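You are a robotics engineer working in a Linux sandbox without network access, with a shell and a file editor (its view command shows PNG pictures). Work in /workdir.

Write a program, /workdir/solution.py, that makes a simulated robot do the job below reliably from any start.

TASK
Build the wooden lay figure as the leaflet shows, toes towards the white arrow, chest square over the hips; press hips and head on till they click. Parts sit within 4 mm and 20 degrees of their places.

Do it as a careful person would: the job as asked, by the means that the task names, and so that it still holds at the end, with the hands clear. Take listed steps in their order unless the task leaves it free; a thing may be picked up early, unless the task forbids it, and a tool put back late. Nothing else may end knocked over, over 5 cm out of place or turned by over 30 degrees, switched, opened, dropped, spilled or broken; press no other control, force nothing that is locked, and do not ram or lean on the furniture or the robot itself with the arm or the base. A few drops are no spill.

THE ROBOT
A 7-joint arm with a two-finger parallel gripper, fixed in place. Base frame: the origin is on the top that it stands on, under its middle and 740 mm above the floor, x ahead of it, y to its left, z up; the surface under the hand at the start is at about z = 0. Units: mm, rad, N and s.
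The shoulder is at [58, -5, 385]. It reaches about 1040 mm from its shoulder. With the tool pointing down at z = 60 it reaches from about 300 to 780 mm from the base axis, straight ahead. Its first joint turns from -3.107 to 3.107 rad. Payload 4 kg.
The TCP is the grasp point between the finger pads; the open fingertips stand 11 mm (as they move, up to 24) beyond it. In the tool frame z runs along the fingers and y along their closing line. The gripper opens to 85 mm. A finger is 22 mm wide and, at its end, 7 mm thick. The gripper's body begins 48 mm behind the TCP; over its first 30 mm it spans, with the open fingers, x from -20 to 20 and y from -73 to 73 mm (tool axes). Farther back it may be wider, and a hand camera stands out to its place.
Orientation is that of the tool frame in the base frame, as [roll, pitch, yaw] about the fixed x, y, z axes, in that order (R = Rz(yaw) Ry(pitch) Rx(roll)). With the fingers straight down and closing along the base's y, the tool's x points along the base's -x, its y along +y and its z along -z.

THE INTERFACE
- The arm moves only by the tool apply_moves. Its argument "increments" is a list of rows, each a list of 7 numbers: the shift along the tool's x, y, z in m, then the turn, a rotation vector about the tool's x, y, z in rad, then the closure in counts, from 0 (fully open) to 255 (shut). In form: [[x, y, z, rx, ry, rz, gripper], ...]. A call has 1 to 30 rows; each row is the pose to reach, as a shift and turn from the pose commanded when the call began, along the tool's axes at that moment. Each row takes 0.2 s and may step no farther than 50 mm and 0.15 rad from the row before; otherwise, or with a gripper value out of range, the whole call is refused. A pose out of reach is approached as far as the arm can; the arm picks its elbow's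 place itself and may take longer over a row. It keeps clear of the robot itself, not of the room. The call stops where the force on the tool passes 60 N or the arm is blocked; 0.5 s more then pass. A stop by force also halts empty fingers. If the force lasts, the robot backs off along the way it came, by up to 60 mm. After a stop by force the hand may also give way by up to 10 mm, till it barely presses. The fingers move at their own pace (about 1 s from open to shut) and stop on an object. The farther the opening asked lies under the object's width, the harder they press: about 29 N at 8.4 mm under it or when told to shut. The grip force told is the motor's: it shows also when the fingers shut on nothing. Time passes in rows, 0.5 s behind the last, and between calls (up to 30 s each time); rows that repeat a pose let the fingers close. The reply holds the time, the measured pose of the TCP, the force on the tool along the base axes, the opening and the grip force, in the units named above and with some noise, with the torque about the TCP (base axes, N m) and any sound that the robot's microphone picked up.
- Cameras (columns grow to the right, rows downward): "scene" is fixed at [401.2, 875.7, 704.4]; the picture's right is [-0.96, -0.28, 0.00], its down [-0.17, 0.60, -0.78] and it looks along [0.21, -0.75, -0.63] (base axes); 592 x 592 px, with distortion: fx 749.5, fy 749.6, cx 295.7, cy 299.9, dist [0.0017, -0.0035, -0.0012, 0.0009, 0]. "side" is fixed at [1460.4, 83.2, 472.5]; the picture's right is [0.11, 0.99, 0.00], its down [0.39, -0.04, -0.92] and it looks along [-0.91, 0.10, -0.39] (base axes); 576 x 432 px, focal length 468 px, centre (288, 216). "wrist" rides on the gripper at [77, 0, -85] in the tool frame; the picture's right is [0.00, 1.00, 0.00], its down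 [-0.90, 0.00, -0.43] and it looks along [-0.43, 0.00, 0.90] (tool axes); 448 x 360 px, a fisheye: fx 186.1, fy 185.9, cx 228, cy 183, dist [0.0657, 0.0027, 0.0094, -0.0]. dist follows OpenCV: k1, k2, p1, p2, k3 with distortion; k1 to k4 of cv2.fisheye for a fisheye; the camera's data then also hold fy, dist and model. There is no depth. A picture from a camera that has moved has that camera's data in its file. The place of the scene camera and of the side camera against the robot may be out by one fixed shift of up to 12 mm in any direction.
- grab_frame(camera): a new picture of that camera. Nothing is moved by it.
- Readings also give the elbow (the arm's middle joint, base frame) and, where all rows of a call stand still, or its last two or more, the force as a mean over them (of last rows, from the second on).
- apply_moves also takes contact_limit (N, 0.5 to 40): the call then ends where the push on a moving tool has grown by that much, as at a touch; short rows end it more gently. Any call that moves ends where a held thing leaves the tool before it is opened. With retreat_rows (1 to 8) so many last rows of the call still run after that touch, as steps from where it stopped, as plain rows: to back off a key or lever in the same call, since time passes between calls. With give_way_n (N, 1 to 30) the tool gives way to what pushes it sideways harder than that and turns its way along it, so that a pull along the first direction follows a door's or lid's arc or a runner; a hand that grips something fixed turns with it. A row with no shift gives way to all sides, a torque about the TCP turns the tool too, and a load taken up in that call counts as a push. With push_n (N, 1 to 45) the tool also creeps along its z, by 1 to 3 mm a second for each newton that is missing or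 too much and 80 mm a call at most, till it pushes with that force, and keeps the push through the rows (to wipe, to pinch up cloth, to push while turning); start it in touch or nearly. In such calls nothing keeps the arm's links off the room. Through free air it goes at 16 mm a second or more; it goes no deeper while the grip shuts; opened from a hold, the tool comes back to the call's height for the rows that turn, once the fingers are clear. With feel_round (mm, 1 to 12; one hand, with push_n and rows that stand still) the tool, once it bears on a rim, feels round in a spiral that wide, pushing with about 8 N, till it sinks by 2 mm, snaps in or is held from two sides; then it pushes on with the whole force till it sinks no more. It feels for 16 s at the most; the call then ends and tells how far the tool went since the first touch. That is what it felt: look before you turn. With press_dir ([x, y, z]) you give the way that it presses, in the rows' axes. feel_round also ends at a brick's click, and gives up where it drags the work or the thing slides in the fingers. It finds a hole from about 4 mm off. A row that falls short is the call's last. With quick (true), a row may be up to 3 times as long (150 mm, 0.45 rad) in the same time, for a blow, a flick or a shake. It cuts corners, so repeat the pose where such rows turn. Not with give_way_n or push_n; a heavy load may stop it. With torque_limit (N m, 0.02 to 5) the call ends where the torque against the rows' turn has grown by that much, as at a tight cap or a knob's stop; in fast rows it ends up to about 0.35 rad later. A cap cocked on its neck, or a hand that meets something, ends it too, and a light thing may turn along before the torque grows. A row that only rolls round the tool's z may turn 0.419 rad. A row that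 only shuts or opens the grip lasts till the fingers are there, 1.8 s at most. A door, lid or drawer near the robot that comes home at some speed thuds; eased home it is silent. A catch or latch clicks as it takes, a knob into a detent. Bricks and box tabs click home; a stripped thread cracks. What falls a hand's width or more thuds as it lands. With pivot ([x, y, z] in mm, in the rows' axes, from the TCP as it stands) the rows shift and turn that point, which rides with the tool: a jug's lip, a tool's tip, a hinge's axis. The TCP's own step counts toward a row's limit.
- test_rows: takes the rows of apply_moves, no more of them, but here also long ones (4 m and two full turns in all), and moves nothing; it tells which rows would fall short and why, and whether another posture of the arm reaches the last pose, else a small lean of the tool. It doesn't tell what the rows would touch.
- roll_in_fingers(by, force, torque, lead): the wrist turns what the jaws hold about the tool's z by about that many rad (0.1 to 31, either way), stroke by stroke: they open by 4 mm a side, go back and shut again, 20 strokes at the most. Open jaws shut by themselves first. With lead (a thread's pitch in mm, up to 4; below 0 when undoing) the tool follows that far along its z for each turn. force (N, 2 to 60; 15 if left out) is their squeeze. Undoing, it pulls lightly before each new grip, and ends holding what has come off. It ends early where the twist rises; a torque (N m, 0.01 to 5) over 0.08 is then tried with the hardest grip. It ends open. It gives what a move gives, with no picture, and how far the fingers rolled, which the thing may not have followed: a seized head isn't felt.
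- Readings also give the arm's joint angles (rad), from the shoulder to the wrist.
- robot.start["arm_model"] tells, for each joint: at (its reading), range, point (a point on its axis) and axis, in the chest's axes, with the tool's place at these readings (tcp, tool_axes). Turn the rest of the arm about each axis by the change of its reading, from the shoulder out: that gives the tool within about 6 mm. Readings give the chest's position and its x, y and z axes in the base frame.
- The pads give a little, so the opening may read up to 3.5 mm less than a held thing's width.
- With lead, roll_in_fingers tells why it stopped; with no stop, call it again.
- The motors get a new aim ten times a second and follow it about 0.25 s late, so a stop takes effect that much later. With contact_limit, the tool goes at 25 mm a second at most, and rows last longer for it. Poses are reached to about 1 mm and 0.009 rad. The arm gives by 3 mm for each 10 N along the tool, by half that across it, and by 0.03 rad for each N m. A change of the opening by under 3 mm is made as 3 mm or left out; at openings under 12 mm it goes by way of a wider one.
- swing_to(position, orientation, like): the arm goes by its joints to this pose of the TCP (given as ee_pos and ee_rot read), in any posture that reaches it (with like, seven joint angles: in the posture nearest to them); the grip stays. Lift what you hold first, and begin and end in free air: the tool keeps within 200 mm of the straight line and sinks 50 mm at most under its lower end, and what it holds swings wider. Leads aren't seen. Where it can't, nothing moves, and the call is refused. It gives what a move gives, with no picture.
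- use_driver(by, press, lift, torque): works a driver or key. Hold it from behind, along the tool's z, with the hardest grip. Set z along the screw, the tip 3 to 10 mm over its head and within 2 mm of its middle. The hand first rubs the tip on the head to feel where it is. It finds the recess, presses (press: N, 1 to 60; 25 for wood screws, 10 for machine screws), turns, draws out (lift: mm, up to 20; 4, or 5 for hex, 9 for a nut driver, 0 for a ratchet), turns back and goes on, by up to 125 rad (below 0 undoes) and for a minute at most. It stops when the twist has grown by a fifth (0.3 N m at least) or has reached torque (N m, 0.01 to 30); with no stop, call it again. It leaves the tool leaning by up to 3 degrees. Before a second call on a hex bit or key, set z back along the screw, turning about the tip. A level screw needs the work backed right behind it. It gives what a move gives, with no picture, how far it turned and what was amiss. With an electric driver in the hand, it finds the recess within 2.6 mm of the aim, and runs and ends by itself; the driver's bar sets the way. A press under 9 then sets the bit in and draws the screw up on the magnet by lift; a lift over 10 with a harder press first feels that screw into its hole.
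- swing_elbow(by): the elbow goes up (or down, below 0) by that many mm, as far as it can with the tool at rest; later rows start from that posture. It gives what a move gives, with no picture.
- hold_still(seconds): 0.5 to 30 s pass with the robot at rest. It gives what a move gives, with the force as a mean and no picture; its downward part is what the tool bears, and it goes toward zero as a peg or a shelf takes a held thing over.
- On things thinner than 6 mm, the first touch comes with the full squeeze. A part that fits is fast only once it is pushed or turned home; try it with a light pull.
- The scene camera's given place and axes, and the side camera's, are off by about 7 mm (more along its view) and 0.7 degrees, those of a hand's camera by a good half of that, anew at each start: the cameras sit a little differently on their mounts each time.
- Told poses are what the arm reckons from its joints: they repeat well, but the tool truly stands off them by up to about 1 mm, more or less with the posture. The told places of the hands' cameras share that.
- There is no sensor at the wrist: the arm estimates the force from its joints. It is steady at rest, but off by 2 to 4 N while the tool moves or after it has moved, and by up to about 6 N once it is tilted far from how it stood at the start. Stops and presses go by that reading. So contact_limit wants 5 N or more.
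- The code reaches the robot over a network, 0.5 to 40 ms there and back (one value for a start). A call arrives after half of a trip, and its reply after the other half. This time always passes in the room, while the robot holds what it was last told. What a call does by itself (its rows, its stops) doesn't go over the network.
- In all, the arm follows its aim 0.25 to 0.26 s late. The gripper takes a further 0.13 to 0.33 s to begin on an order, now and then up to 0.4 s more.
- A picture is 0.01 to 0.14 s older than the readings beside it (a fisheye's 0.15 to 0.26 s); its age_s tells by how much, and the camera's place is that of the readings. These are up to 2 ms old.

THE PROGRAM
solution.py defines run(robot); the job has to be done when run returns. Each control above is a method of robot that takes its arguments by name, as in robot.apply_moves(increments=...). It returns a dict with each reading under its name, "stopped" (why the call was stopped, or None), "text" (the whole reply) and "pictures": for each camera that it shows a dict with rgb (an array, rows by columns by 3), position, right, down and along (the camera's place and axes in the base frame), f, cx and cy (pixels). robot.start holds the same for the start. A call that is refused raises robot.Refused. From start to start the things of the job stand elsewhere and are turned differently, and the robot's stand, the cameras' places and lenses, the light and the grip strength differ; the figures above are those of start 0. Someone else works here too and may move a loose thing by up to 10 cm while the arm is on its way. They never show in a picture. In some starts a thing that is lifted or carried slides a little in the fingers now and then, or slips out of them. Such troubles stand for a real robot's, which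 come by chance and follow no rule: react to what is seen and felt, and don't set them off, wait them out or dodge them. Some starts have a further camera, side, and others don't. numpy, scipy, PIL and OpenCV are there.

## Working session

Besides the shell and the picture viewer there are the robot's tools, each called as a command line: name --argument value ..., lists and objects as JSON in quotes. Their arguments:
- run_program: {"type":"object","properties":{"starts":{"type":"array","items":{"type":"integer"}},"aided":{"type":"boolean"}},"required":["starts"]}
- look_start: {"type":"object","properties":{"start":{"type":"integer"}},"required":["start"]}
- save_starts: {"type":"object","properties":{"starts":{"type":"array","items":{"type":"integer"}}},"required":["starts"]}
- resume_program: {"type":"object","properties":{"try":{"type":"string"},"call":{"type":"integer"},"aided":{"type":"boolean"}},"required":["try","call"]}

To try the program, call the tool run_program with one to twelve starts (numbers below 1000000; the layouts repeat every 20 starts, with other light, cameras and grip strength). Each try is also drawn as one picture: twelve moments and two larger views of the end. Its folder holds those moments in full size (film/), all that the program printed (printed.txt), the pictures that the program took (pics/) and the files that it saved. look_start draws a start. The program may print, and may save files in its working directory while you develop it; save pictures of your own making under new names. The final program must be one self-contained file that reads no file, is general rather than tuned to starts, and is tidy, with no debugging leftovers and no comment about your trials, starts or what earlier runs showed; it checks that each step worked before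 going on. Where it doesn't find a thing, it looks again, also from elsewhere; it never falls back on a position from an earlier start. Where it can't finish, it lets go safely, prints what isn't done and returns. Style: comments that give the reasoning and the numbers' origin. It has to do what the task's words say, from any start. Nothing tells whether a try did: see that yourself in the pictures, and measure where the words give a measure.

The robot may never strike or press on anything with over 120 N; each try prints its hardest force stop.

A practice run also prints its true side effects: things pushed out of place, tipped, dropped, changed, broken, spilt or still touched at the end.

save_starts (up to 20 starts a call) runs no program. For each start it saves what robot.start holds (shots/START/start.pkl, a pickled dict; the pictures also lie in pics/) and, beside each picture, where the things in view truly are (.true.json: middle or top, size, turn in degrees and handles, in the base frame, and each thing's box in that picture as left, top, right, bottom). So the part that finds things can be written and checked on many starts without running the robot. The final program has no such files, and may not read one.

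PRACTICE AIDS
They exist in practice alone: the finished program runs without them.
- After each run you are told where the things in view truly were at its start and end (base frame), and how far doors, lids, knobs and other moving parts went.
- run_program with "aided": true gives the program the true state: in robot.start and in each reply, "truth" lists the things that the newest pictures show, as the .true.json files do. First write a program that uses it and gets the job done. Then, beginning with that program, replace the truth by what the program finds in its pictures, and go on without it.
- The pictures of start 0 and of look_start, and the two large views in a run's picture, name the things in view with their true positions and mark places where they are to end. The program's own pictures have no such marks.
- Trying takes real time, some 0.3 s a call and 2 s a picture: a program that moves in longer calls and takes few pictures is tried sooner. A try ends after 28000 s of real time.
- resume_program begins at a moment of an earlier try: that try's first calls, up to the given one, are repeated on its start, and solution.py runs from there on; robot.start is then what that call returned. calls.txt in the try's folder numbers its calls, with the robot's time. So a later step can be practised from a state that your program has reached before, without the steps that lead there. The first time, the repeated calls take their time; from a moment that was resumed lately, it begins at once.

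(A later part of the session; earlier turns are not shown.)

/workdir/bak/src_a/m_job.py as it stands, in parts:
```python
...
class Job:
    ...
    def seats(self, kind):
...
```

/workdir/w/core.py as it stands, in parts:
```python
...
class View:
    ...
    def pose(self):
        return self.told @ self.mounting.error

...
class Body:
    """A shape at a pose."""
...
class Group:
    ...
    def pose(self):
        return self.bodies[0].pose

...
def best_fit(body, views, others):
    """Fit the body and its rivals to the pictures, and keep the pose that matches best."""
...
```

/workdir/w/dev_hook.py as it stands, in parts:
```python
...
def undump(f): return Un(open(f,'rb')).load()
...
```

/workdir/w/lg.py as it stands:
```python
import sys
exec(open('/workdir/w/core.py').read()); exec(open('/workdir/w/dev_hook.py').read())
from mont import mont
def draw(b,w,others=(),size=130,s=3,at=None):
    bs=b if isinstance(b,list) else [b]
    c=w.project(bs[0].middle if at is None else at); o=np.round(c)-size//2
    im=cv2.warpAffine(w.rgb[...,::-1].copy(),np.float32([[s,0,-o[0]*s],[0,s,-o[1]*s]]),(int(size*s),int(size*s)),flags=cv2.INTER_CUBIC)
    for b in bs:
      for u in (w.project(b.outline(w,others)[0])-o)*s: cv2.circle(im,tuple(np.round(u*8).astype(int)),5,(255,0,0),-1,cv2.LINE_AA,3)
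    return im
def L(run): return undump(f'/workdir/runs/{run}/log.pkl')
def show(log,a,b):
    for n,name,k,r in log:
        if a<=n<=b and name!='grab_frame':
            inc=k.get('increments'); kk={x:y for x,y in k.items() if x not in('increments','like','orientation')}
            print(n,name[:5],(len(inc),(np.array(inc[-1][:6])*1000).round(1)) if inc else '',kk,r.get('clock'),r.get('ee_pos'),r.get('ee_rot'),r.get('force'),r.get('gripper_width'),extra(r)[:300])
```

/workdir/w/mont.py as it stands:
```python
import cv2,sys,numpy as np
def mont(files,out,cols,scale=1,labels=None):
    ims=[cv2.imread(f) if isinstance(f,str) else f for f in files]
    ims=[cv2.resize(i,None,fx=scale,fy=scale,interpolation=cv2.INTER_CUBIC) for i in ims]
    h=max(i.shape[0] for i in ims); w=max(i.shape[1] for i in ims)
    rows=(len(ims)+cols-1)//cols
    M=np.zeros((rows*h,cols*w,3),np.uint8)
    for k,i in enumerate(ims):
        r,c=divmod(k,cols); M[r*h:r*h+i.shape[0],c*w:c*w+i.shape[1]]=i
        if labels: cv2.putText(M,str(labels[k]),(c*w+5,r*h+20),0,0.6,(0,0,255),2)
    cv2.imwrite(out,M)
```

run_program --starts '[39,30,0,1,22,27]' --aided true

```text
start 39: the program ran to its end; ended at 1121 s after 894 calls; force stops 0; side effects: none; picture: runs/014_start39/film.png
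truly, at the start (base frame, mm): figure shin middle [753.0, 72.0, 40.0], turned 57.0 degrees; figure thigh middle [698.0, -60.0, 37.0], turned 28.0 degrees; figure shin middle [566.0, -73.0, 40.0], turned -68.0 degrees; figure thigh middle [604.0, 293.0, 28.0], turned 104.0 degrees; figure waist ball middle [739.0, -37.0, 17.0], turned 124.0 degrees; figure chest middle [689.0, 126.0, 34.0], turned -150.0 degrees; figure arm middle [476.0, 374.0, 15.0], turned 15.0 degrees; figure arm middle [543.0, 370.0, 6.0], turned -142.0 degrees; figure hips middle [735.0, -195.0, 14.0], turned -130.0 degrees; figure head middle [391.0, 368.0, 21.0], turned 41.0 degrees; figure stand middle [562.0, 96.0, 80.0], turned 135.0 degrees; lay figure board middle [576.0, 110.0, 55.0], turned 135.0 degrees; lay figure leaflet middle [382.0, -139.0, 133.0], turned 142.0 degrees
truly, at the end (base frame, mm): figure shin middle [561.0, 113.0, 56.0], turned 138.0 degrees; figure thigh middle [572.0, 87.0, 115.0], turned 159.0 degrees; figure shin middle [580.0, 94.0, 56.0], turned 134.0 degrees; figure thigh middle [554.0, 105.0, 115.0], turned -87.0 degrees; figure waist ball middle [563.0, 96.0, 179.0], turned -6.0 degrees; figure chest middle [563.0, 96.0, 212.0], turned 135.0 degrees; figure arm middle [582.0, 73.0, 196.0], turned -63.0 degrees; figure arm middle [544.0, 118.0, 196.0], turned 121.0 degrees; figure hips middle [563.0, 96.0, 194.0], turned 135.0 degrees; figure head middle [563.0, 95.0, 259.0], turned -106.0 degrees; figure stand middle [563.0, 96.0, 80.0], turned 135.0 degrees; lay figure board middle [576.0, 110.0, 55.0], turned 135.0 degrees; lay figure leaflet middle [382.0, -139.0, 133.0], turned 142.0 degrees
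1507 1415

start 30: the program ran to its end; ended at 578 s after 383 calls; force stops 0; side effects: none; picture: runs/014_start30/film.png
truly, at the start (base frame, mm): figure shin middle [661.0, 198.0, 9.0], turned -178.0 degrees; figure thigh middle [532.0, 176.0, 37.0], turned -12.0 degrees; figure shin middle [493.0, 507.0, 40.0], turned 121.0 degrees; figure thigh middle [632.0, 515.0, 28.0], turned -31.0 degrees; figure waist ball middle [582.0, 66.0, 17.0], turned -133.0 degrees; figure chest middle [566.0, 315.0, 34.0], turned -111.0 degrees; figure arm middle [381.0, 578.0, 15.0], turned 102.0 degrees; figure arm middle [465.0, 716.0, 6.0], turned -85.0 degrees; figure hips middle [386.0, 200.0, 19.0], turned 144.0 degrees; figure head middle [501.0, 665.0, 21.0], turned -161.0 degrees; figure stand middle [465.0, 370.0, 80.0], turned 90.0 degrees; lay figure board middle [485.0, 370.0, 55.0], turned 90.0 degrees; lay figure leaflet middle [168.0, 370.0, 133.0], turned 78.0 degrees
truly, at the end (base frame, mm): figure shin middle [476.0, 384.0, 56.0], turned 98.0 degrees; figure thigh middle [507.0, 134.0, 19.0], turned -135.0 degrees; figure shin middle [475.0, 357.0, 56.0], turned 90.0 degrees; figure thigh middle [466.0, 357.0, 115.0], turned 60.0 degrees; figure waist ball middle [582.0, 66.0, 17.0], turned -133.0 degrees; figure chest middle [533.0, 250.0, 34.0], turned -111.0 degrees; figure arm middle [381.0, 578.0, 15.0], turned 102.0 degrees; figure arm middle [465.0, 716.0, 6.0], turned -85.0 degrees; figure hips middle [386.0, 200.0, 19.0], turned 144.0 degrees; figure head middle [500.0, 665.0, 22.0], turned -161.0 degrees; figure stand middle [465.0, 370.0, 80.0], turned 90.0 degrees; lay figure board middle [485.0, 370.0,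 55.0], turned 90.0 degrees; yellow t-shirt middle [314.0, -101.0, 32.0], its own corners (two of the hem, then the upper outer ends) [[300.0, -16.0, 2.0], [318.0, -93.0, 1.0], [216.0, -149.0, 1.0], [388.0, -44.0, 1.0]], the middle of its top edge [287.0, -191.0, 2.0], 21% lying open; lay figure leaflet middle [168.0, 370.0, 133.0], turned 78.0 degrees
620 522

start 0: the program ran to its end; ended at 903 s after 778 calls; force stops 0; side effects: figure hips is still touched; picture: runs/014_start0/film.png
truly, at the start (base frame, mm): figure shin middle [659.0, -14.0, 40.0], turned 5.0 degrees; figure thigh middle [731.0, 9.0, 37.0], turned 80.0 degrees; figure shin middle [359.0, 139.0, 40.0], turned -128.0 degrees; figure thigh middle [474.0, 167.0, 37.0], turned 123.0 degrees; figure waist ball middle [709.0, -70.0, 17.0], turned -115.0 degrees; figure chest middle [677.0, 147.0, 34.0], turned 24.0 degrees; figure arm middle [543.0, 395.0, 6.0], turned -155.0 degrees; figure arm middle [517.0, 310.0, 15.0], turned -48.0 degrees; figure hips middle [877.0, 12.0, 15.0], turned 58.0 degrees; figure head middle [335.0, 343.0, 14.0], turned -179.0 degrees; lay figure leaflet middle [383.0, -112.0, 133.0], turned 138.0 degrees; yellow t-shirt middle [789.0, -344.0, 32.0], its own corners (two of the hem, then the upper outer ends) [[718.0, -294.0, 2.0], [786.0, -335.0, 1.0], [753.0, -447.0, 1.0], [801.0, -251.0, 1.0]], the middle of its top edge [833.0, -427.0, 2.0], 21% lying open
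truly, at the end (base frame, mm): figure shin middle [578.0, 94.0, 56.0], turned 135.0 degrees; figure thigh middle [553.0, 105.0, 115.0], turned -78.0 degrees; figure shin middle [561.0, 112.0, 56.0], turned 136.0 degrees; figure thigh middle [571.0, 86.0, 115.0], turned -75.0 degrees; figure waist ball middle [709.0, -70.0, 17.0], turned -115.0 degrees; figure chest middle [677.0, 147.0, 34.0], turned 24.0 degrees; figure arm middle [543.0, 395.0, 6.0], turned -155.0 degrees; figure arm middle [517.0, 310.0, 15.0], turned -48.0 degrees; figure hips middle [567.0, 100.0, 241.0], turned 132.0 degrees; figure head middle [335.0, 343.0, 14.0], turned -179.0 degrees; figure stand middle [562.0, 96.0, 80.0], turned 134.0 degrees; lay figure board middle [576.0, 110.0, 55.0], turned 135.0 degrees; lay figure leaflet middle [383.0, -112.0, 133.0], turned 138.0 degrees
1289 1226

start 1: the program ran to its end; ended at 1505 s after 1033 calls; force stops 0; side effects: none; picture: runs/014_start1/film.png
truly, at the start (base frame, mm): figure shin middle [497.0, 239.0, 40.0], turned 127.0 degrees; figure thigh middle [440.0, 76.0, 37.0], turned 155.0 degrees; figure shin middle [364.0, 539.0, 40.0], turned 65.0 degrees; figure thigh middle [635.0, 445.0, 28.0], turned 83.0 degrees; figure waist ball middle [490.0, 154.0, 17.0], turned 33.0 degrees; figure chest middle [613.0, 320.0, 34.0], turned 132.0 degrees; figure arm middle [604.0, 633.0, 15.0], turned 60.0 degrees; figure arm middle [424.0, 549.0, 15.0], turned 80.0 degrees; figure hips middle [372.0, 148.0, 16.0], turned -99.0 degrees; figure head middle [500.0, 585.0, 21.0], turned -151.0 degrees; yellow t-shirt middle [314.0, -101.0, 32.0], its own corners (two of the hem, then the upper outer ends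) [[300.0, -16.0, 2.0], [318.0, -93.0, 1.0], [216.0, -149.0, 1.0], [388.0, -44.0, 1.0]], the middle of its top edge [287.0, -191.0, 2.0], 21% lying open; figure stand middle [465.0, 370.0, 80.0], turned 90.0 degrees; lay figure board middle [485.0, 370.0, 55.0], turned 90.0 degrees
truly, at the end (base frame, mm): figure shin middle [477.0, 383.0, 56.0], turned 91.0 degrees; figure thigh middle [466.0, 357.0, 115.0], turned -91.0 degrees; figure shin middle [476.0, 358.0, 56.0], turned 93.0 degrees; figure thigh middle [466.0, 382.0, 115.0], turned -55.0 degrees; figure waist ball middle [467.0, 369.0, 179.0], turned 162.0 degrees; figure chest middle [466.0, 370.0, 212.0], turned -91.0 degrees; figure arm middle [604.0, 633.0, 15.0], turned 60.0 degrees; figure arm middle [463.0, 341.0, 196.0], turned -109.0 degrees; figure hips middle [466.0, 369.0, 194.0], turned 90.0 degrees; figure head middle [500.0, 585.0, 21.0], turned -151.0 degrees; lay figure board middle [485.0, 370.0, 55.0], turned 90.0 degrees; figure stand middle [466.0, 370.0, 80.0], turned 90.0 degrees; folded yellow t-shirt middle [320.0, 850.0, 37.0], turned 91.0 degrees; folded yellow t-shirt middle [310.0, 846.0, 16.0], turned 89.0 degrees; shirt board middle [315.0, 845.0, 3.0], turned 90.0 degrees
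1441 1284

start 22: the program ran to its end; ended at 1210 s after 899 calls; force stops 0; side effects: none; picture: runs/014_start22/film.png
truly, at the start (base frame, mm): figure shin middle [385.0, 111.0, 40.0], turned -171.0 degrees; figure thigh middle [420.0, 188.0, 37.0], turned 48.0 degrees; figure shin middle [373.0, 243.0, 40.0], turned -29.0 degrees; figure thigh middle [357.0, 534.0, 37.0], turned 53.0 degrees; figure waist ball middle [585.0, 40.0, 12.0], turned 143.0 degrees; figure chest middle [571.0, 447.0, 34.0], turned -107.0 degrees; figure arm middle [653.0, 567.0, 6.0], turned 176.0 degrees; figure arm middle [455.0, 542.0, 15.0], turned 100.0 degrees; figure hips middle [485.0, 243.0, 19.0], turned -134.0 degrees; figure head middle [502.0, 679.0, 21.0], turned -36.0 degrees; lay figure leaflet middle [192.0, 359.0, 133.0], turned 87.0 degrees; figure stand middle [465.0, 370.0, 80.0], turned 90.0 degrees; lay figure board middle [485.0, 370.0, 55.0], turned 90.0 degrees
truly, at the end (base frame, mm): figure shin middle [475.0, 383.0, 56.0], turned 87.0 degrees; figure thigh middle [464.0, 383.0, 115.0], turned -94.0 degrees; figure shin middle [475.0, 358.0, 56.0], turned 90.0 degrees; figure thigh middle [465.0, 357.0, 115.0], turned -150.0 degrees; figure waist ball middle [464.0, 370.0, 179.0], turned -54.0 degrees; figure chest middle [465.0, 370.0, 212.0], turned -93.0 degrees; figure arm middle [466.0, 399.0, 196.0], turned 84.0 degrees; figure arm middle [464.0, 341.0, 196.0], turned -90.0 degrees; figure hips middle [465.0, 370.0, 194.0], turned 91.0 degrees; figure head middle [465.0, 369.0, 259.0], turned -76.0 degrees; figure stand middle [465.0, 370.0, 80.0], turned 90.0 degrees; lay figure board middle [485.0, 370.0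, 55.0], turned 90.0 degrees; lay figure leaflet middle [192.0, 359.0, 133.0], turned 87.0 degrees
1345 1220

start 27: the program ran to its end; ended at 1012 s after 711 calls; force stops 0; side effects: figure arm1 is still touched; picture: runs/014_start27/film.png
truly, at the start (base frame, mm): figure shin middle [441.0, 57.0, 40.0], turned -29.0 degrees; figure thigh middle [648.0, 73.0, 10.0], turned -76.0 degrees; figure shin middle [363.0, 329.0, 40.0], turned -168.0 degrees; figure thigh middle [385.0, 461.0, 37.0], turned -86.0 degrees; figure waist ball middle [564.0, 32.0, 8.0], turned 139.0 degrees; figure chest middle [581.0, 334.0, 34.0], turned -109.0 degrees; figure arm middle [378.0, 662.0, 15.0], turned 83.0 degrees; figure arm middle [488.0, 555.0, 15.0], turned -116.0 degrees; figure hips middle [663.0, 174.0, 11.0], turned 46.0 degrees; figure head middle [486.0, 605.0, 21.0], turned 50.0 degrees; lay figure leaflet middle [173.0, 414.0, 133.0], turned 82.0 degrees
truly, at the end (base frame, mm): figure shin middle [476.0, 382.0, 56.0], turned 89.0 degrees; figure thigh middle [467.0, 357.0, 115.0], turned 63.0 degrees; figure shin middle [477.0, 356.0, 56.0], turned 89.0 degrees; figure thigh middle [466.0, 382.0, 115.0], turned 31.0 degrees; figure waist ball middle [466.0, 370.0, 179.0], turned -157.0 degrees; figure chest middle [532.0, 100.0, 34.0], turned 0.0 degrees; figure arm middle [378.0, 662.0, 15.0], turned 83.0 degrees; figure arm middle [488.0, 554.0, 55.0], turned -117.0 degrees; figure hips middle [466.0, 369.0, 194.0], turned 90.0 degrees; figure head middle [486.0, 605.0, 21.0], turned 50.0 degrees; lay figure board middle [485.0, 370.0, 55.0], turned 90.0 degrees; figure stand middle [466.0, 369.0, 80.0], turned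 91.0 degrees; lay figure leaflet middle [173.0, 414.0, 133.0], turned 82.0 degrees; folded yellow t-shirt middle [320.0, 850.0, 37.0], turned 91.0 degrees; folded yellow t-shirt middle [310.0, 846.0, 16.0], turned 89.0 degrees; shirt board middle [315.0, 845.0, 3.0], turned 90.0 degrees
1022 889
```

```bash
cd /workdir; cat > w/sm.py <<'E'
import sys,re
# compact story of a run: plans, probes, presses, troubles
for run in sys.argv[1:]:
    out=[];pr=None;push=None
    for l in open(f'/workdir/runs/{run}/notes.txt'):
        w=l.split()
        if len(w)<2: continue
        k=w[1]
        if k=='probe': pr=int(w[2]); continue
        if pr is not None: out.append('p%d'%(pr+1)); pr=None
        if k=='push': push=w[4]; continue
        if k=='PLAN': out.append('\n  %s %s'%(w[0],' '.join(w[2:]).replace('Seat ','')))
        elif k=='pressed': out.append('%s@%sN'%('click' if w[2]=='True' else 'NOCLICK',push))
        elif k=='seated': out.append('ok%s'%w[4])
        elif k in('TROUBLE','LOST','MEND','REVIEW','END','DROP'): out.append('[%s %s]'%(w[0],' '.join(w[1:])[:110]))
        elif k=='found' and int(w[0])>75: out.append('found '+w[2])
    print(run,' '.join(out))
E
python w/sm.py 014_start39 014_start22 014_start30 014_start0 014_start1 014_start27
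```

```text
014_start39 
  59 shin c0.3(0.1 0.2) L22,22 d0 o30-18 p1 ok0.96 
  112 shin Place c0.4(0.0 0.0) L7,7 d0 o30-18 
  144 shin c0.5(0.1 0.4) L30,30 d2 o30-18 p1 ok0.98 
  188 thigh c0.0(0.0 0.0) L0,0 d0 o34-22 p1 ok0.97 
  238 thigh c0.0(0.0 0.0) L1,0 d0 o34-22 p1 ok1.0 
  289 hips c3.2(1.7 1.5) L37,59 d0 o64-52 p1 click@9.0N ok0.99 
  349 ball c1.2(0.8 0.4) L5,7 d4 o38-26 p1 ok1.0 
  396 chest c0.0(0.0 0.0) L0,0 d0 o47-35 p1 ok0.99 
  447 arm Place c4.3(0.8 0.2) L2,1 d0 o40-28 
  478 arm c3.3(2.0 1.3) L58,30 d12 o40-28 p2 ok0.95 
  529 arm c1.8(1.4 0.3) L8,7 d4 o23-11 [549 TROUBLE there is no clear way for the arm] p1 ok0.78 
  573 arm c1.8(1.5 0.3) L7,7 d4 o23-11 p1 ok0.82 
  615 arm c4.6(2.7 2.0) L51,37 d12 o36-28 p1 ok0.96 
  663 head c1.0(0.3 0.7) L3,74 d0 o40-28 p19 [759 TROUBLE the head did not find its way in] p19 [831 TROUBLE the head did not find its way in] p11 click@1.6N ok0.94
014_start22 
  65 shin c0.4(0.1 0.3) L22,22 d0 o30-18 p1 ok0.95 
  115 shin Place c0.5(0.1 0.0) L6,7 d0 o30-18 
  144 shin c0.4(0.2 0.2) L22,22 d0 o30-18 p1 ok1.0 
  186 thigh c0.0(0.0 0.0) L0,0 d0 o34-22 p1 ok0.99 
  235 thigh c0.0(0.0 0.0) L0,0 d0 o34-22 p1 ok0.92 
  287 hips Place c2.1(0.7 0.0) L4,1 d0 o64-52 
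  319 hips c1.4(0.6 0.8) L46,52 d0 o64-52 p1 click@7.2N ok1.0 
  374 ball c1.0(0.8 0.2) L2,37 d0 o34-26 p1 ok0.97 
  426 chest c0.0(0.0 0.0) L7,7 d0 o47-35 p1 ok0.98 
  476 arm Place c4.8(1.3 0.2) L8,8 d0 o40-28 
  504 arm c3.3(1.8 1.5) L58,30 d12 o40-28 p1 ok0.85 
  556 arm c1.9(1.6 0.3) L0,0 d4 o23-11 p5 ok0.85 [613 MEND arm [1.66 4.08 0.01]] 
  613 c1.6(0.9 0.7) L7,7 d0 o23-11 ok0.84 [643 MEND arm [0.52 3.68 0.02]] 
  643 c1.6(0.9 0.7) L7,7 d0 o23-11 ok0.86 [673 MEND arm [0.43 3.38 0. ]] 
  673 c1.6(0.9 0.7) L7,7 d0 o23-11 ok0.76 
  703 arm Place c6.4(2.6 0.6) L38,38 d0 o20-12 
  736 arm c3.3(1.8 1.5) L58,30 d12 o40-28 p1 ok0.84 
  787 head Place c3.3(2.3 0.2) L43,44 d0 o56-44 [797 TROUBLE the head does not lie as was thought] 
  797 head Place c3.5(2.6 0.3) L45,49 d0 o54-42 [812 TROUBLE the fingers did not get hold of the head] 
  812 head Place c2.8(1.9 0.2) L44,44 d0 o56-44 
  835 head c0.8(0.3 0.5) L8,67 d0 o40-28 p3 click@3.2N ok0.9
014_start30 
  61 shin Place c2.1(0.5 0.0) L2,1 d0 o30-18 
  90 shin c1.6(1.2 0.5) L58,30 d0 o30-18 p1 ok0.99 
  138 shin c0.4(0.1 0.3) L29,29 d0 o30-18 p1 ok0.97 
  185 thigh c0.0(0.0 0.0) L0,0 d0 o34-22 [209 TROUBLE a swing ended early (the held thing left the tool; the commanded pose is now the measured one)] [211 LOST thigh] [211 TROUBLE the thigh slipped out of the fingers] found thigh 
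  228 thigh c0.2(0.1 0.1) L22,22 d0 o34-22 p1 ok0.91 
  277 chest Place c0.0(0.0 0.0) L0,0 d0 o47-35 [291 LOST chest] [291 TROUBLE the chest does not lie as was thought] found chest 
  304 thigh Place c5.4(2.4 0.4) L16,15 d0 o68-56 
  335 thigh c2.3(1.7 0.6) L54,30 d4 o34-22 [342 LOST thigh] [342 TROUBLE something has been moved] found thigh 
  358 thigh Place c1.5(0.8 0.6) L23,60 d0 o34-22 [381 TROUBLE a swing ended early (the held thing left the tool; the commanded pose is now the measured one)] [383 LOST thigh] [383 TROUBLE the thigh slipped out of the fingers]
014_start0 
  63 shin c0.3(0.1 0.2) L22,22 d0 o30-18 p1 ok0.98 
  113 shin Place c0.5(0.0 0.0) L15,14 d0 o30-18 
  146 shin c0.7(0.1 0.6) L22,22 d0 o30-18 p1 ok0.99 
  194 thigh c0.0(0.0 0.0) L0,0 d0 o34-22 p1 ok0.97 
  247 thigh c0.0(0.0 0.0) L7,7 d0 o34-22 p1 ok0.93 
  296 hips Place c2.9(0.5 0.2) L30,36 d0 o64-52 
  325 hips c2.2(1.2 1.0) L46,52 d0 o64-52 p19 [418 TROUBLE the hips did not find its way in] p19 [490 TROUBLE the hips did not find its way in] p19 [562 TROUBLE the hips did not find its way in] p19 [634 TROUBLE the hips did not find its way in] p19 [706 TROUBLE the hips did not find its way in] p19 [778 TROUBLE the hips did not find its way in]
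014_start1 
  61 shin c0.2(0.1 0.1) L30,29 d0 o30-18 p1 ok0.97 
  109 shin c0.5(0.1 0.4) L22,22 d0 o30-18 p1 ok0.98 
  159 thigh c0.0(0.0 0.0) L0,0 d0 o34-22 p1 ok0.98 
  209 thigh c0.1(0.0 0.0) L15,14 d0 o34-22 p1 ok0.94 
  258 hips Place c1.7(0.1 0.1) L3,6 d0 o64-52 
  286 hips c1.4(0.6 0.8) L46,52 d0 o64-52 p1 click@9.8N ok1.0 
  344 ball c1.0(0.5 0.4) L0,0 d4 o38-26 p2 ok1.0 
  396 chest c0.0(0.0 0.0) L0,0 d0 o47-35 p1 ok1.0 
  446 arm c5.1(1.7 3.5) L13,74 d10 o40-28 p1 ok0.83 
  491 arm c1.7(1.4 0.3) L7,7 d4 o23-11 p2 ok0.35 [547 LOST arm] [547 TROUBLE the arm did not stay in its place] [646 TROUBLE the arm is nowhere to be seen] [741 TROUBLE the arm is nowhere to be seen] [839 TROUBLE the arm is nowhere to be seen] [936 TROUBLE the arm is nowhere to be seen] [1033 TROUBLE the arm is nowhere to be seen]
014_start27 
  61 shin c0.5(0.1 0.3) L30,30 d2 o30-18 p1 ok0.95 
  103 shin c0.5(0.2 0.3) L23,22 d0 o30-18 p1 ok0.95 
  149 thigh c1.2(0.2 1.0) L4,82 d0 o34-22 p2 ok0.96 [206 MEND thigh [2.43 3.02 0. ]] 
  206 c0.0(0.0 0.0) L0,0 d0 o34-22 [220 TROUBLE the stand is not where it was] [237 MEND thigh [2.45 3.02 0. ]] 
  237 c0.0(0.0 0.0) L0,0 d0 o34-22 ok0.9 
  268 thigh c0.0(0.0 0.0) L7,7 d0 o34-22 p1 ok0.95 
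  319 hips Place c3.5(1.8 0.1) L19,6 d0 o64-52 
  343 hips c1.5(0.7 0.8) L46,52 d0 o64-52 p1 click@7.9N ok0.98 
  402 ball c1.3(0.9 0.4) L3,0 d4 o38-26 p1 ok0.25 [449 LOST ball] [449 TROUBLE the ball did not stay in its place] found ball 
  469 chest Place c0.0(0.0 0.0) L7,7 d0 o47-35 [486 LOST ball] [486 TROUBLE the chest does not lie as was thought] [577 TROUBLE the ball is nowhere to be seen] found ball 
  591 chest Place c0.2(0.2 0.0) L7,7 d0 o47-35 
  622 arm Place c2.3(2.1 0.2) L2,1 d0 o24-12 [634 LOST ball] [634 TROUBLE the arm does not lie as was thought] found ball 
  689 arm Place c2.5(2.3 0.2) L1,1 d0 o24-12 [711 TROUBLE there is no clear way for the arm]
```

```bash
cd /workdir; awk '$1>=663 && $1<=894' runs/014_start39/notes.txt | cut -c1-130 | awk 'NR<16 || NR>52'; echo; awk '$1>=835' runs/014_start22/notes.txt | cut -c1-130
```

```text
663  follow 3 0.91 1041.0 [-0.1  -0.04 -0.1 ] [-0.02 -0.02  1.19]
663   ways [0.96 0.81 0.61 0.58 0.51]
663  seated arm 3 0.96 275.0 [1.26 1.06 0.04] [-0.67 -0.6  -0.55]
663 PLAN head Seat c1.0(0.3 0.7) L3,74 d0 o40-28
677 take head 3 0.89 [ 2.25 -0.48 -0.21] [-0.71 -0.95 -4.8 ]
679  at False [-0.64 -0.31 -0.18] [-0.04  0.32  0.08]
681  width 27.3 28.2 27.8 [ 0.06 -0.61  0.12] [-0.09 -0.08  0.12]
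684  hold 0.76 53.0 [-0.62  0.86 -0.18] [-0.04  0.39 -0.13] 27.3
699  hold 0.85 52.0 [-0.13 -0.08 -0.11] [-0.06 -0.05 -0.22] 27.3
699  follow 3 1.0 20.0 [-0.36 -0.17 -0.07] [ 0.01 -0.    0.04]
699   refine hips 0.0 0.0 [0. 0. 0.] [ 0. -0.  0.]
703  probe 0 [0. 0.] True [-0.61 -0.22 -0.81] [-3.7, 1.8, -1.9]
706  probe 1 [-1.5  0. ] True [-0.31  0.68 -0.51] [-2.2, -0.3, 0.4]
709  probe 2 [1.5 0. ] True [ 0.99 -1.52  0.79] [0.1, 0.9, 0.6]
712  probe 3 [-0.75  1.3 ] True [ 0.19  0.97 -2.41] [-0.8, 0.5, -0.7]
826  probe 17 [1.5 2.6] True [ 2.15 -1.88  0.18] [-1.3, -0.4, -0.6]
829  probe 18 [ 1.5 -2.6] True [-2.25 -0.68  1.18] [-0.7, -0.2, 0.3]
831 TROUBLE the head did not find its way in
833  hold 0.92 49.0 [-0.14 -0.04  0.23] [0.09 0.77 0.37] 27.3
843  hold 0.86 50.0 [-0.05 -0.07  0.11] [0.03 0.2  0.13] 27.3
843  follow 3 0.69 29.0 [ 1.78 -0.27  0.14] [-0.    0.   -0.43]
843   refine hips 0.0 0.0 [0. 0. 0.] [-0. -0. -0.]
847  probe 0 [0. 0.] True [-0.68 -0.55 -0.33] [-0.7, 1.9, 0.7]
850  probe 1 [-1.5  0. ] True [0.43 1.85 0.97] [-1.4, 0.1, 0.5]
853  probe 2 [1.5 0. ] True [ 0.13 -1.15 -0.13] [0.2, 0.1, 1.1]
856  probe 3 [-0.75  1.3 ] True [1.72 0.65 0.77] [0.0, 0.3, 0.3]
859  probe 4 [-0.75 -1.3 ] True [-1.68 -0.05 -1.13] [-0.2, 1.1, -1.4]
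862  probe 5 [0.75 1.3 ] True [1.22 0.35 0.67] [-0.8, 1.5, 0.7]
865  probe 6 [ 0.75 -1.3 ] True [-1.47 -0.65 -2.03] [-1.1, 1.0, 0.8]
868  probe 7 [-2.25  1.3 ] True [1.32 1.75 0.77] [0.2, -0.4, 2.2]
871  probe 8 [-2.25 -1.3 ] True [-0.68  2.45  0.77] [-0.2, 0.8, 0.8]
874  probe 9 [2.25 1.3 ] True [ 1.02 -2.65  0.57] [-1.2, 0.2, 1.5]
877  probe 10 [ 2.25 -1.3 ] False [-1.68 -1.56 -2.33] [-0.6, 0.6, 5.0]
878   push 1.0 0.49 1.3 0
879   push 2.0 1.17 2.5 0
880   push 3.0 1.36 3.3 0
881   push 4.0 3.72 1.6 0
882   push 5.0 4.23 1.6 1
883  pressed True [-0.23  0.67  1.07] [-2.7, -0.4, 5.4]
894  follow 3 0.61 385.0 [-1.71  0.33 -0.17] [-0.    0.02 -0.66]
894  follow 3 0.7 395.0 [-2.31 -0.21  0.25] [-0.    0.01 -4.46]
894  seated head 3 0.94 109.0 [-0.   -0.71  0.01] [0.01 0.02 0.  ]

835 PLAN head Seat c0.8(0.3 0.5) L8,67 d0 o40-28
851 take head 3 0.92 [0.9  3.36 1.99] [ 1.86 -5.09  6.26]
853  at False [-0.24  0.06 -0.05] [ 0.02 -0.12 -0.01]
855  width 27.4 28.2 27.5 [-0.24  0.06  0.05] [ 0.02 -0.12 -0.01]
858  hold 0.8 45.0 [-0.37  0.09  0.23] [0.32 0.85 0.78] 27.4
871  hold 0.77 49.0 [0.32 0.03 0.08] [ 0.2  -0.12  0.45] 27.4
871  follow 3 1.0 15.0 [-1.17 -0.31  0.12] [ 0.07 -0.02  0.11]
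871   refine hips 0.0 0.0 [0. 0. 0.] [ 0. -0.  0.]
875  probe 0 [0. 0.] True [-0.43  0.46  0.06] [-0.7, 1.5, 3.6]
878  probe 1 [-1.5  0. ] True [-0.63  1.56  0.06] [-2.6, 0.3, 2.5]
881  probe 2 [1.5 0. ] False [ 2.28 -2.03 -2.44] [-0.6, 2.5, 4.5]
882   push 1.0 1.03 1.5 0
883   push 2.0 1.54 2.0 0
884   push 3.0 2.1 3.1 0
885   push 4.0 2.44 4.2 0
886   push 5.0 4.85 3.1 0
887   push 6.0 5.91 3.2 1
888  pressed True [ 1.48  0.39 -0.44] [-0.1, -0.7, 7.7]
899  follow 3 0.84 314.0 [ 0.85 -0.34  0.6 ] [0.01 0.02 0.63]
899  seated head 3 0.9 93.0 [ 0.9  -0.29 -0.  ] [0.01 0.01 0.  ]
```

```bash
cd /workdir; awk '$1>=296 && $1<=436' runs/014_start0/notes.txt | cut -c1-130 | awk 'NR<20 || NR>30'; cat > w/tru.py <<'E'
from lg import *
D=L(sys.argv[1]); names=sys.argv[2].split(','); last=None
for n,name,k,r in D['log']:
    if int(sys.argv[3])<=n<=int(sys.argv[4]) and name=='grab_frame':
        s='; '.join('%s %s y%d t%d'%(t['name'][7:],[int(x) for x in t['centre']],t['yaw'],t['tilt']) for t in r['truth'] if any(w in t['name'] for w in names) and 'lay' not in t['name'])
        if s!=last: print(n,s)
        last=s
E
cd w; python tru.py 014_start0 hips,stand 300 440; python tru.py 014_start39 head,hips 660 894
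```

```text
296  follow 3 0.96 649.0 [ 0.22 -0.09 -0.88] [0.   0.03 0.2 ]
296  seated thigh 3 0.93 75.0 [-1.09  0.35 -0.  ] [-0.03  0.03 -0.  ]
296 PLAN hips Place c2.9(0.5 0.2) L30,36 d0 o64-52
310 take hips 3 0.99 [-0.33  0.43  0.52] [ 1.55 -1.6  -0.67]
312  at False [ 0.12 -0.28  0.02] [-0.03  0.23 -0.02]
314  width 52.0 52.2 20.9 [ 0.02 -0.28  0.02] [-0.02  0.23 -0.08]
317  hold 0.51 97.0 [ 1.5  -0.04 -1.67] [ 1.33 -0.79  0.83] 52.0
322  hold 0.53 97.0 [ 0.14 -0.08 -0.24] [-0.8  1.  -0.1] 52.0
323  parked True [ 0.15 -0.01  2.36] [-0.18 -0.01 -0.36]
325 PLAN hips Seat c2.2(1.2 1.0) L46,52 d0 o64-52
338 take hips 2 0.94 [ 1.54 -3.67  1.58] [ 0.14 -4.31  0.92]
340  at False [ 0.11  0.78 -0.36] [-0.27  0.08  0.15]
342  width 52.0 52.2 27.9 [ 0.11 -0.22 -0.26] [-0.27  0.08  0.15]
345  hold 0.9 63.0 [0.4 0.6 1.1] [ 0.07 -0.49 -0.07] 52.0
358  hold 0.92 61.0 [ 0.02 -0.19 -0.14] [ 0.33  0.08 -0.42] 51.6
358  follow 3 0.98 1011.0 [-0.26  0.48  0.78] [ 0.01 -0.01 -0.19]
362  probe 0 [0. 0.] True [ 0.36 -0.35 -0.37] [0.3, -1.5, 1.2]
365  probe 1 [-1.5  0. ] True [-0.15  0.15 -0.28] [1.1, -0.8, 1.1]
368  probe 2 [1.5 0. ] True [ 0.36 -0.05 -0.17] [1.3, -1.2, 1.0]
404  probe 14 [ 0.  -2.6] True [ 1.14 -1.33  1.13] [-0.1, -0.7, 0.9]
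407  probe 15 [-1.5  2.6] True [-3.15  0.55  1.13] [0.6, -1.7, 2.4]
410  probe 16 [-1.5 -2.6] True [ 1.08 -2.97  1.13] [0.6, -1.2, 1.4]
413  probe 17 [1.5 2.6] True [-0.66  2.87  1.03] [1.1, -1.2, 1.6]
416  probe 18 [ 1.5 -2.6] True [ 3.15 -0.35  0.62] [0.2, 0.4, 1.4]
418 TROUBLE the hips did not find its way in
420  hold 0.97 62.0 [-0.03  0.33 -0.14] [-0.21 -0.05  0.37] 51.6
430  hold 0.97 58.0 [0.05 0.12 0.06] [ 0.03 -0.24  0.07] 51.6
430  follow 3 0.98 1006.0 [-0.   -0.32  0.2 ] [ 0.02 -0.01 -0.12]
434  probe 0 [0. 0.] True [ 0.4   0.46 -0.61] [0.7, -2.1, 1.5]
300 hips [877, 12, 15] y58 t105; stand [562, 96, 80] y135 t0
317 hips [877, 12, 54] y58 t105; stand [562, 96, 80] y135 t0
322 hips [587, 218, 57] y30 t99; stand [562, 96, 80] y135 t0
331 hips [589, 217, 19] y31 t99; stand [562, 96, 80] y135 t0
345 hips [588, 217, 59] y31 t99; stand [562, 96, 80] y135 t0
352 hips [539, 122, 239] y132 t5; stand [562, 96, 80] y135 t0
355 hips [590, 74, 240] y133 t5; stand [562, 96, 80] y135 t0
358 hips [566, 98, 240] y132 t5; stand [562, 96, 80] y135 t0
361 hips [566, 98, 203] y132 t5; stand [562, 96, 80] y135 t0
420 hips [565, 98, 240] y132 t5; stand [562, 96, 80] y135 t0
424 hips [540, 123, 240] y132 t5; stand [562, 96, 80] y135 t0
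427 hips [589, 75, 241] y132 t5; stand [562, 96, 80] y135 t0
430 hips [565, 98, 241] y132 t5; stand [562, 96, 80] y135 t0
433 hips [565, 98, 203] y132 t6; stand [562, 96, 80] y135 t0
660 hips [562, 96, 194] y135 t0; head [391, 368, 21] y41 t74
684 hips [562, 96, 194] y135 t0; head [391, 369, 61] y38 t74
693 hips [562, 96, 194] y135 t0; head [597, 95, 306] y-107 t5
696 hips [562, 96, 194] y135 t0; head [527, 96, 307] y-107 t5
699 hips [562, 96, 194] y135 t0; head [562, 96, 306] y-107 t5
702 hips [562, 96, 194] y135 t0; head [562, 96, 269] y-107 t4
761 hips [562, 96, 194] y135 t0; head [560, 97, 306] y-107 t2
765 hips [562, 96, 194] y135 t0; head [596, 96, 307] y-107 t3
768 hips [562, 96, 194] y135 t0; head [526, 96, 307] y-107 t3
771 hips [562, 96, 194] y135 t0; head [561, 96, 307] y-107 t3
774 hips [562, 96, 194] y135 t0; head [563, 96, 270] y-107 t3
833 hips [563, 96, 194] y135 t0; head [563, 96, 306] y-106 t5
837 hips [563, 96, 194] y135 t0; head [598, 96, 307] y-106 t5
840 hips [563, 96, 194] y135 t0; head [528, 96, 306] y-106 t5
843 hips [563, 96, 194] y135 t0; head [562, 95, 307] y-106 t5
846 hips [563, 96, 194] y135 t0; head [564, 96, 270] y-106 t4
888 hips [563, 96, 194] y135 t0; head [563, 95, 259] y-106 t4
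```

```bash
cd /workdir/w; cat mont.py; cat > t1.py <<'E'
from lg import *
D=L('014_start0'); V={v.n:v for v in D['views']}
job=undump('/workdir/runs/014_start0/ck325.pkl'); m=job.driver.mountings['wrist']
for v in V.values(): v.mounting=m
print([n for n in V if 325<n<362])
hips=[p for p in job.loose if p.kind=='hips'][0]; print('before',hips.pose[:3,:].round(2))
vs=[V[n] for n in sorted(V) if 331<n<=338]
ims=[]
best_fit(hips,vs,[b for b in job.bodies if b is not hips]); print('pick',hips.pose[:3,:].round(2),hips.middle,len(vs))
ims+=[draw(hips,v,size=170,s=2.2) for v in vs]
for n in (345,358): ims.append(draw(V[n].carried[0],V[n],size=200,s=1.87))
ims=[cv2.resize(i,(374,374)) for i in ims]
cv2.imwrite('a.png',np.hstack(ims))
E
python t1.py
```

```text
import cv2,sys,numpy as np
def mont(files,out,cols,scale=1,labels=None):
    ims=[cv2.imread(f) if isinstance(f,str) else f for f in files]
    ims=[cv2.resize(i,None,fx=scale,fy=scale,interpolation=cv2.INTER_CUBIC) for i in ims]
    h=max(i.shape[0] for i in ims); w=max(i.shape[1] for i in ims)
    rows=(len(ims)+cols-1)//cols
    M=np.zeros((rows*h,cols*w,3),np.uint8)
    for k,i in enumerate(ims):
        r,c=divmod(k,cols); M[r*h:r*h+i.shape[0],c*w:c*w+i.shape[1]]=i
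        if labels: cv2.putText(M,str(labels[k]),(c*w+5,r*h+20),0,0.6,(0,0,255),2)
    cv2.imwrite(out,M)
[331, 335, 338, 345, 352, 355, 358, 361]
before [[ -0.87  -0.07   0.49 561.  ]
 [ -0.5    0.13  -0.86 262.79]
 [  0.    -0.99  -0.15  25.89]]
pick [[ -0.86  -0.     0.52 562.55]
 [ -0.51   0.13  -0.85 259.12]
 [ -0.07  -0.99  -0.11  27.47]] [588.96 215.87  21.74] 2
```

View /workdir/w/a.png

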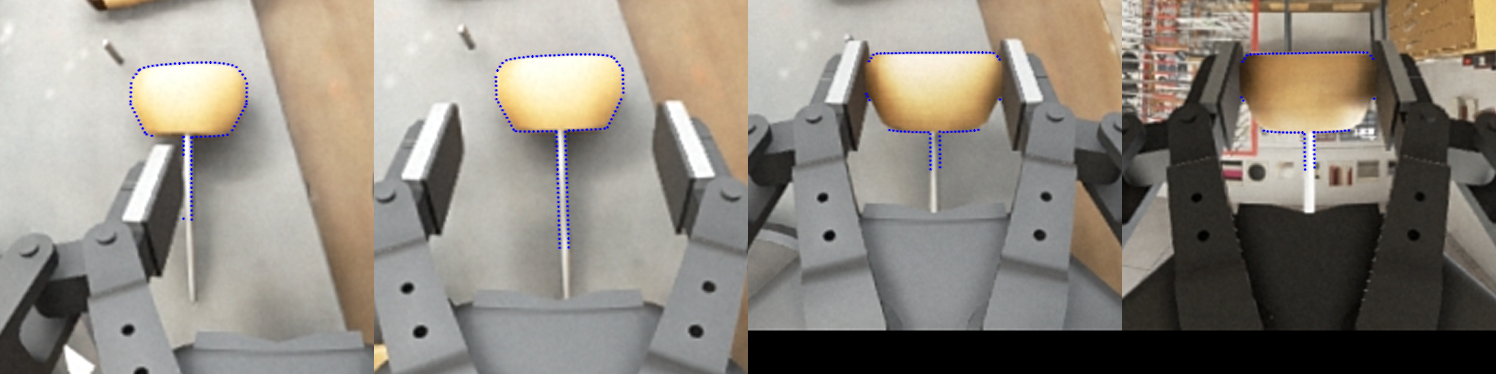

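```bash
cd /workdir/w; awk '$1>=435 && $1<=449' ../runs/014_start27/notes.txt | cut -c1-150;  awk '$1>=520 && $1<=547' ../runs/014_start1/notes.txt | cut -c1-150; python tru.py 014_start1 arm,chest 480 548 | tail -4; cat > t1.py <<'E'
from lg import *
ims=[]
for run,n,k in (('014_start27',449,5),('014_start1',547,7)):
    D=L(run); V={v.n:v for v in D['views']}
    job=undump(f'/workdir/runs/{run}/ck{n}.pkl'); m=job.driver.mountings['wrist']
    for v in V.values(): v.mounting=m
    for s in job.figure.seats[k:k+2]:
        if not s.part and s.kind==job.figure.seats[k].kind: print(run,s.kind,s.pose[:3,3])
    s=job.figure.seats[k]; b=Body(s.kind,s.pose)
    vs=[V[i] for i in sorted(V) if i<=n][-3:]
    ims+=[draw([b]+job.figure.bodies,v,[b]+job.figure.bodies,size=130,s=3.4,at=s.pose[:3,3]) for v in vs]
mont(ims,'a.png',3)
E
python t1.py
```

```text
436  hold 0.95 51.0 [-0.14 -0.12 -0.1 ] [ 0.53 -0.55 -0.02] 26.9
436  follow 3 0.91 545.0 [-0.03  0.29  0.24] [ 0.01 -0.01  0.12]
436   refine hips 0.98 121.0 [-0.37  0.05  0.  ] [ 0.08  0.26 -0.97]
440  probe 0 [0. 0.] False [-0.39 -0.01 -5.  ] [-1.5, -0.1, 0.7]
441  down False [-0.19  0.19  3.9 ] [-1.9, 0.2, 1.5] 
449  follow 2 0.91 388.0 [ 0.17 -0.05  0.05] [0.   0.02 0.22]
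449   ways [0.18 0.25]
449  seated ball 2 0.25 32.0 [-1.8   0.86  3.91] [-0.   -0.03  0.  ]
449 LOST ball
449 TROUBLE the ball did not stay in its place
528  hold 0.49 92.0 [0.7  1.34 0.72] [-1.26  1.53 -1.3 ] 14.1
528  follow 3 0.99 518.0 [ 0.26 -0.26 -0.6 ] [-0.05  0.01 -0.66]
528   refine chest 1.0 125.0 [-0.03 -0.17 -0.01] [-0.26  0.04 -0.68]
532  probe 0 [0. 0.] True [ 0.58 -0.04 -1.65] [-1.5, -1.0, 4.1]
535  probe 1 [-1.5  0. ] False [-0.92 -0.65 -5.85] [-2.1, 0.8, 2.6]
536  down stopped in row 3: the force on the tool changed by as much as was asked; the commanded pose now lies on the row's line, as far along as the 
547  follow 3 0.96 567.0 [-0.31 -0.36  1.43] [-0.01 -0.05  1.12]
547   ways [0.24 0.29 0.37 0.08 0.26 0.27 0.34 0.37 0.08 0.27 0.33 0.31 0.35 0.15 0.29 0.44 0.23 0.35 0.1  0.35]
547  seated arm 3 0.35 108.0 [ 0.04 -0.35 11.25] [-0.02 -0.03 51.96]
547 LOST arm
547 TROUBLE the arm did not stay in its place
525 chest [466, 369, 212] y-93 t0; arm [604, 633, 15] y60 t89; arm [499, 338, 307] y-92 t2
528 chest [466, 369, 212] y-93 t0; arm [604, 633, 15] y60 t89; arm [465, 338, 258] y-92 t2
531 chest [466, 369, 212] y-93 t0; arm [604, 633, 15] y60 t89; arm [467, 341, 222] y-95 t6
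541 chest [466, 370, 212] y-91 t1; arm [604, 633, 15] y60 t89; arm [466, 342, 209] y-95 t6
014_start27 ball [465.06 368.76 172.24]
014_start1 arm [466.96 390.68 238.88]
014_start1 arm [465.51 348.71 238.91]
```

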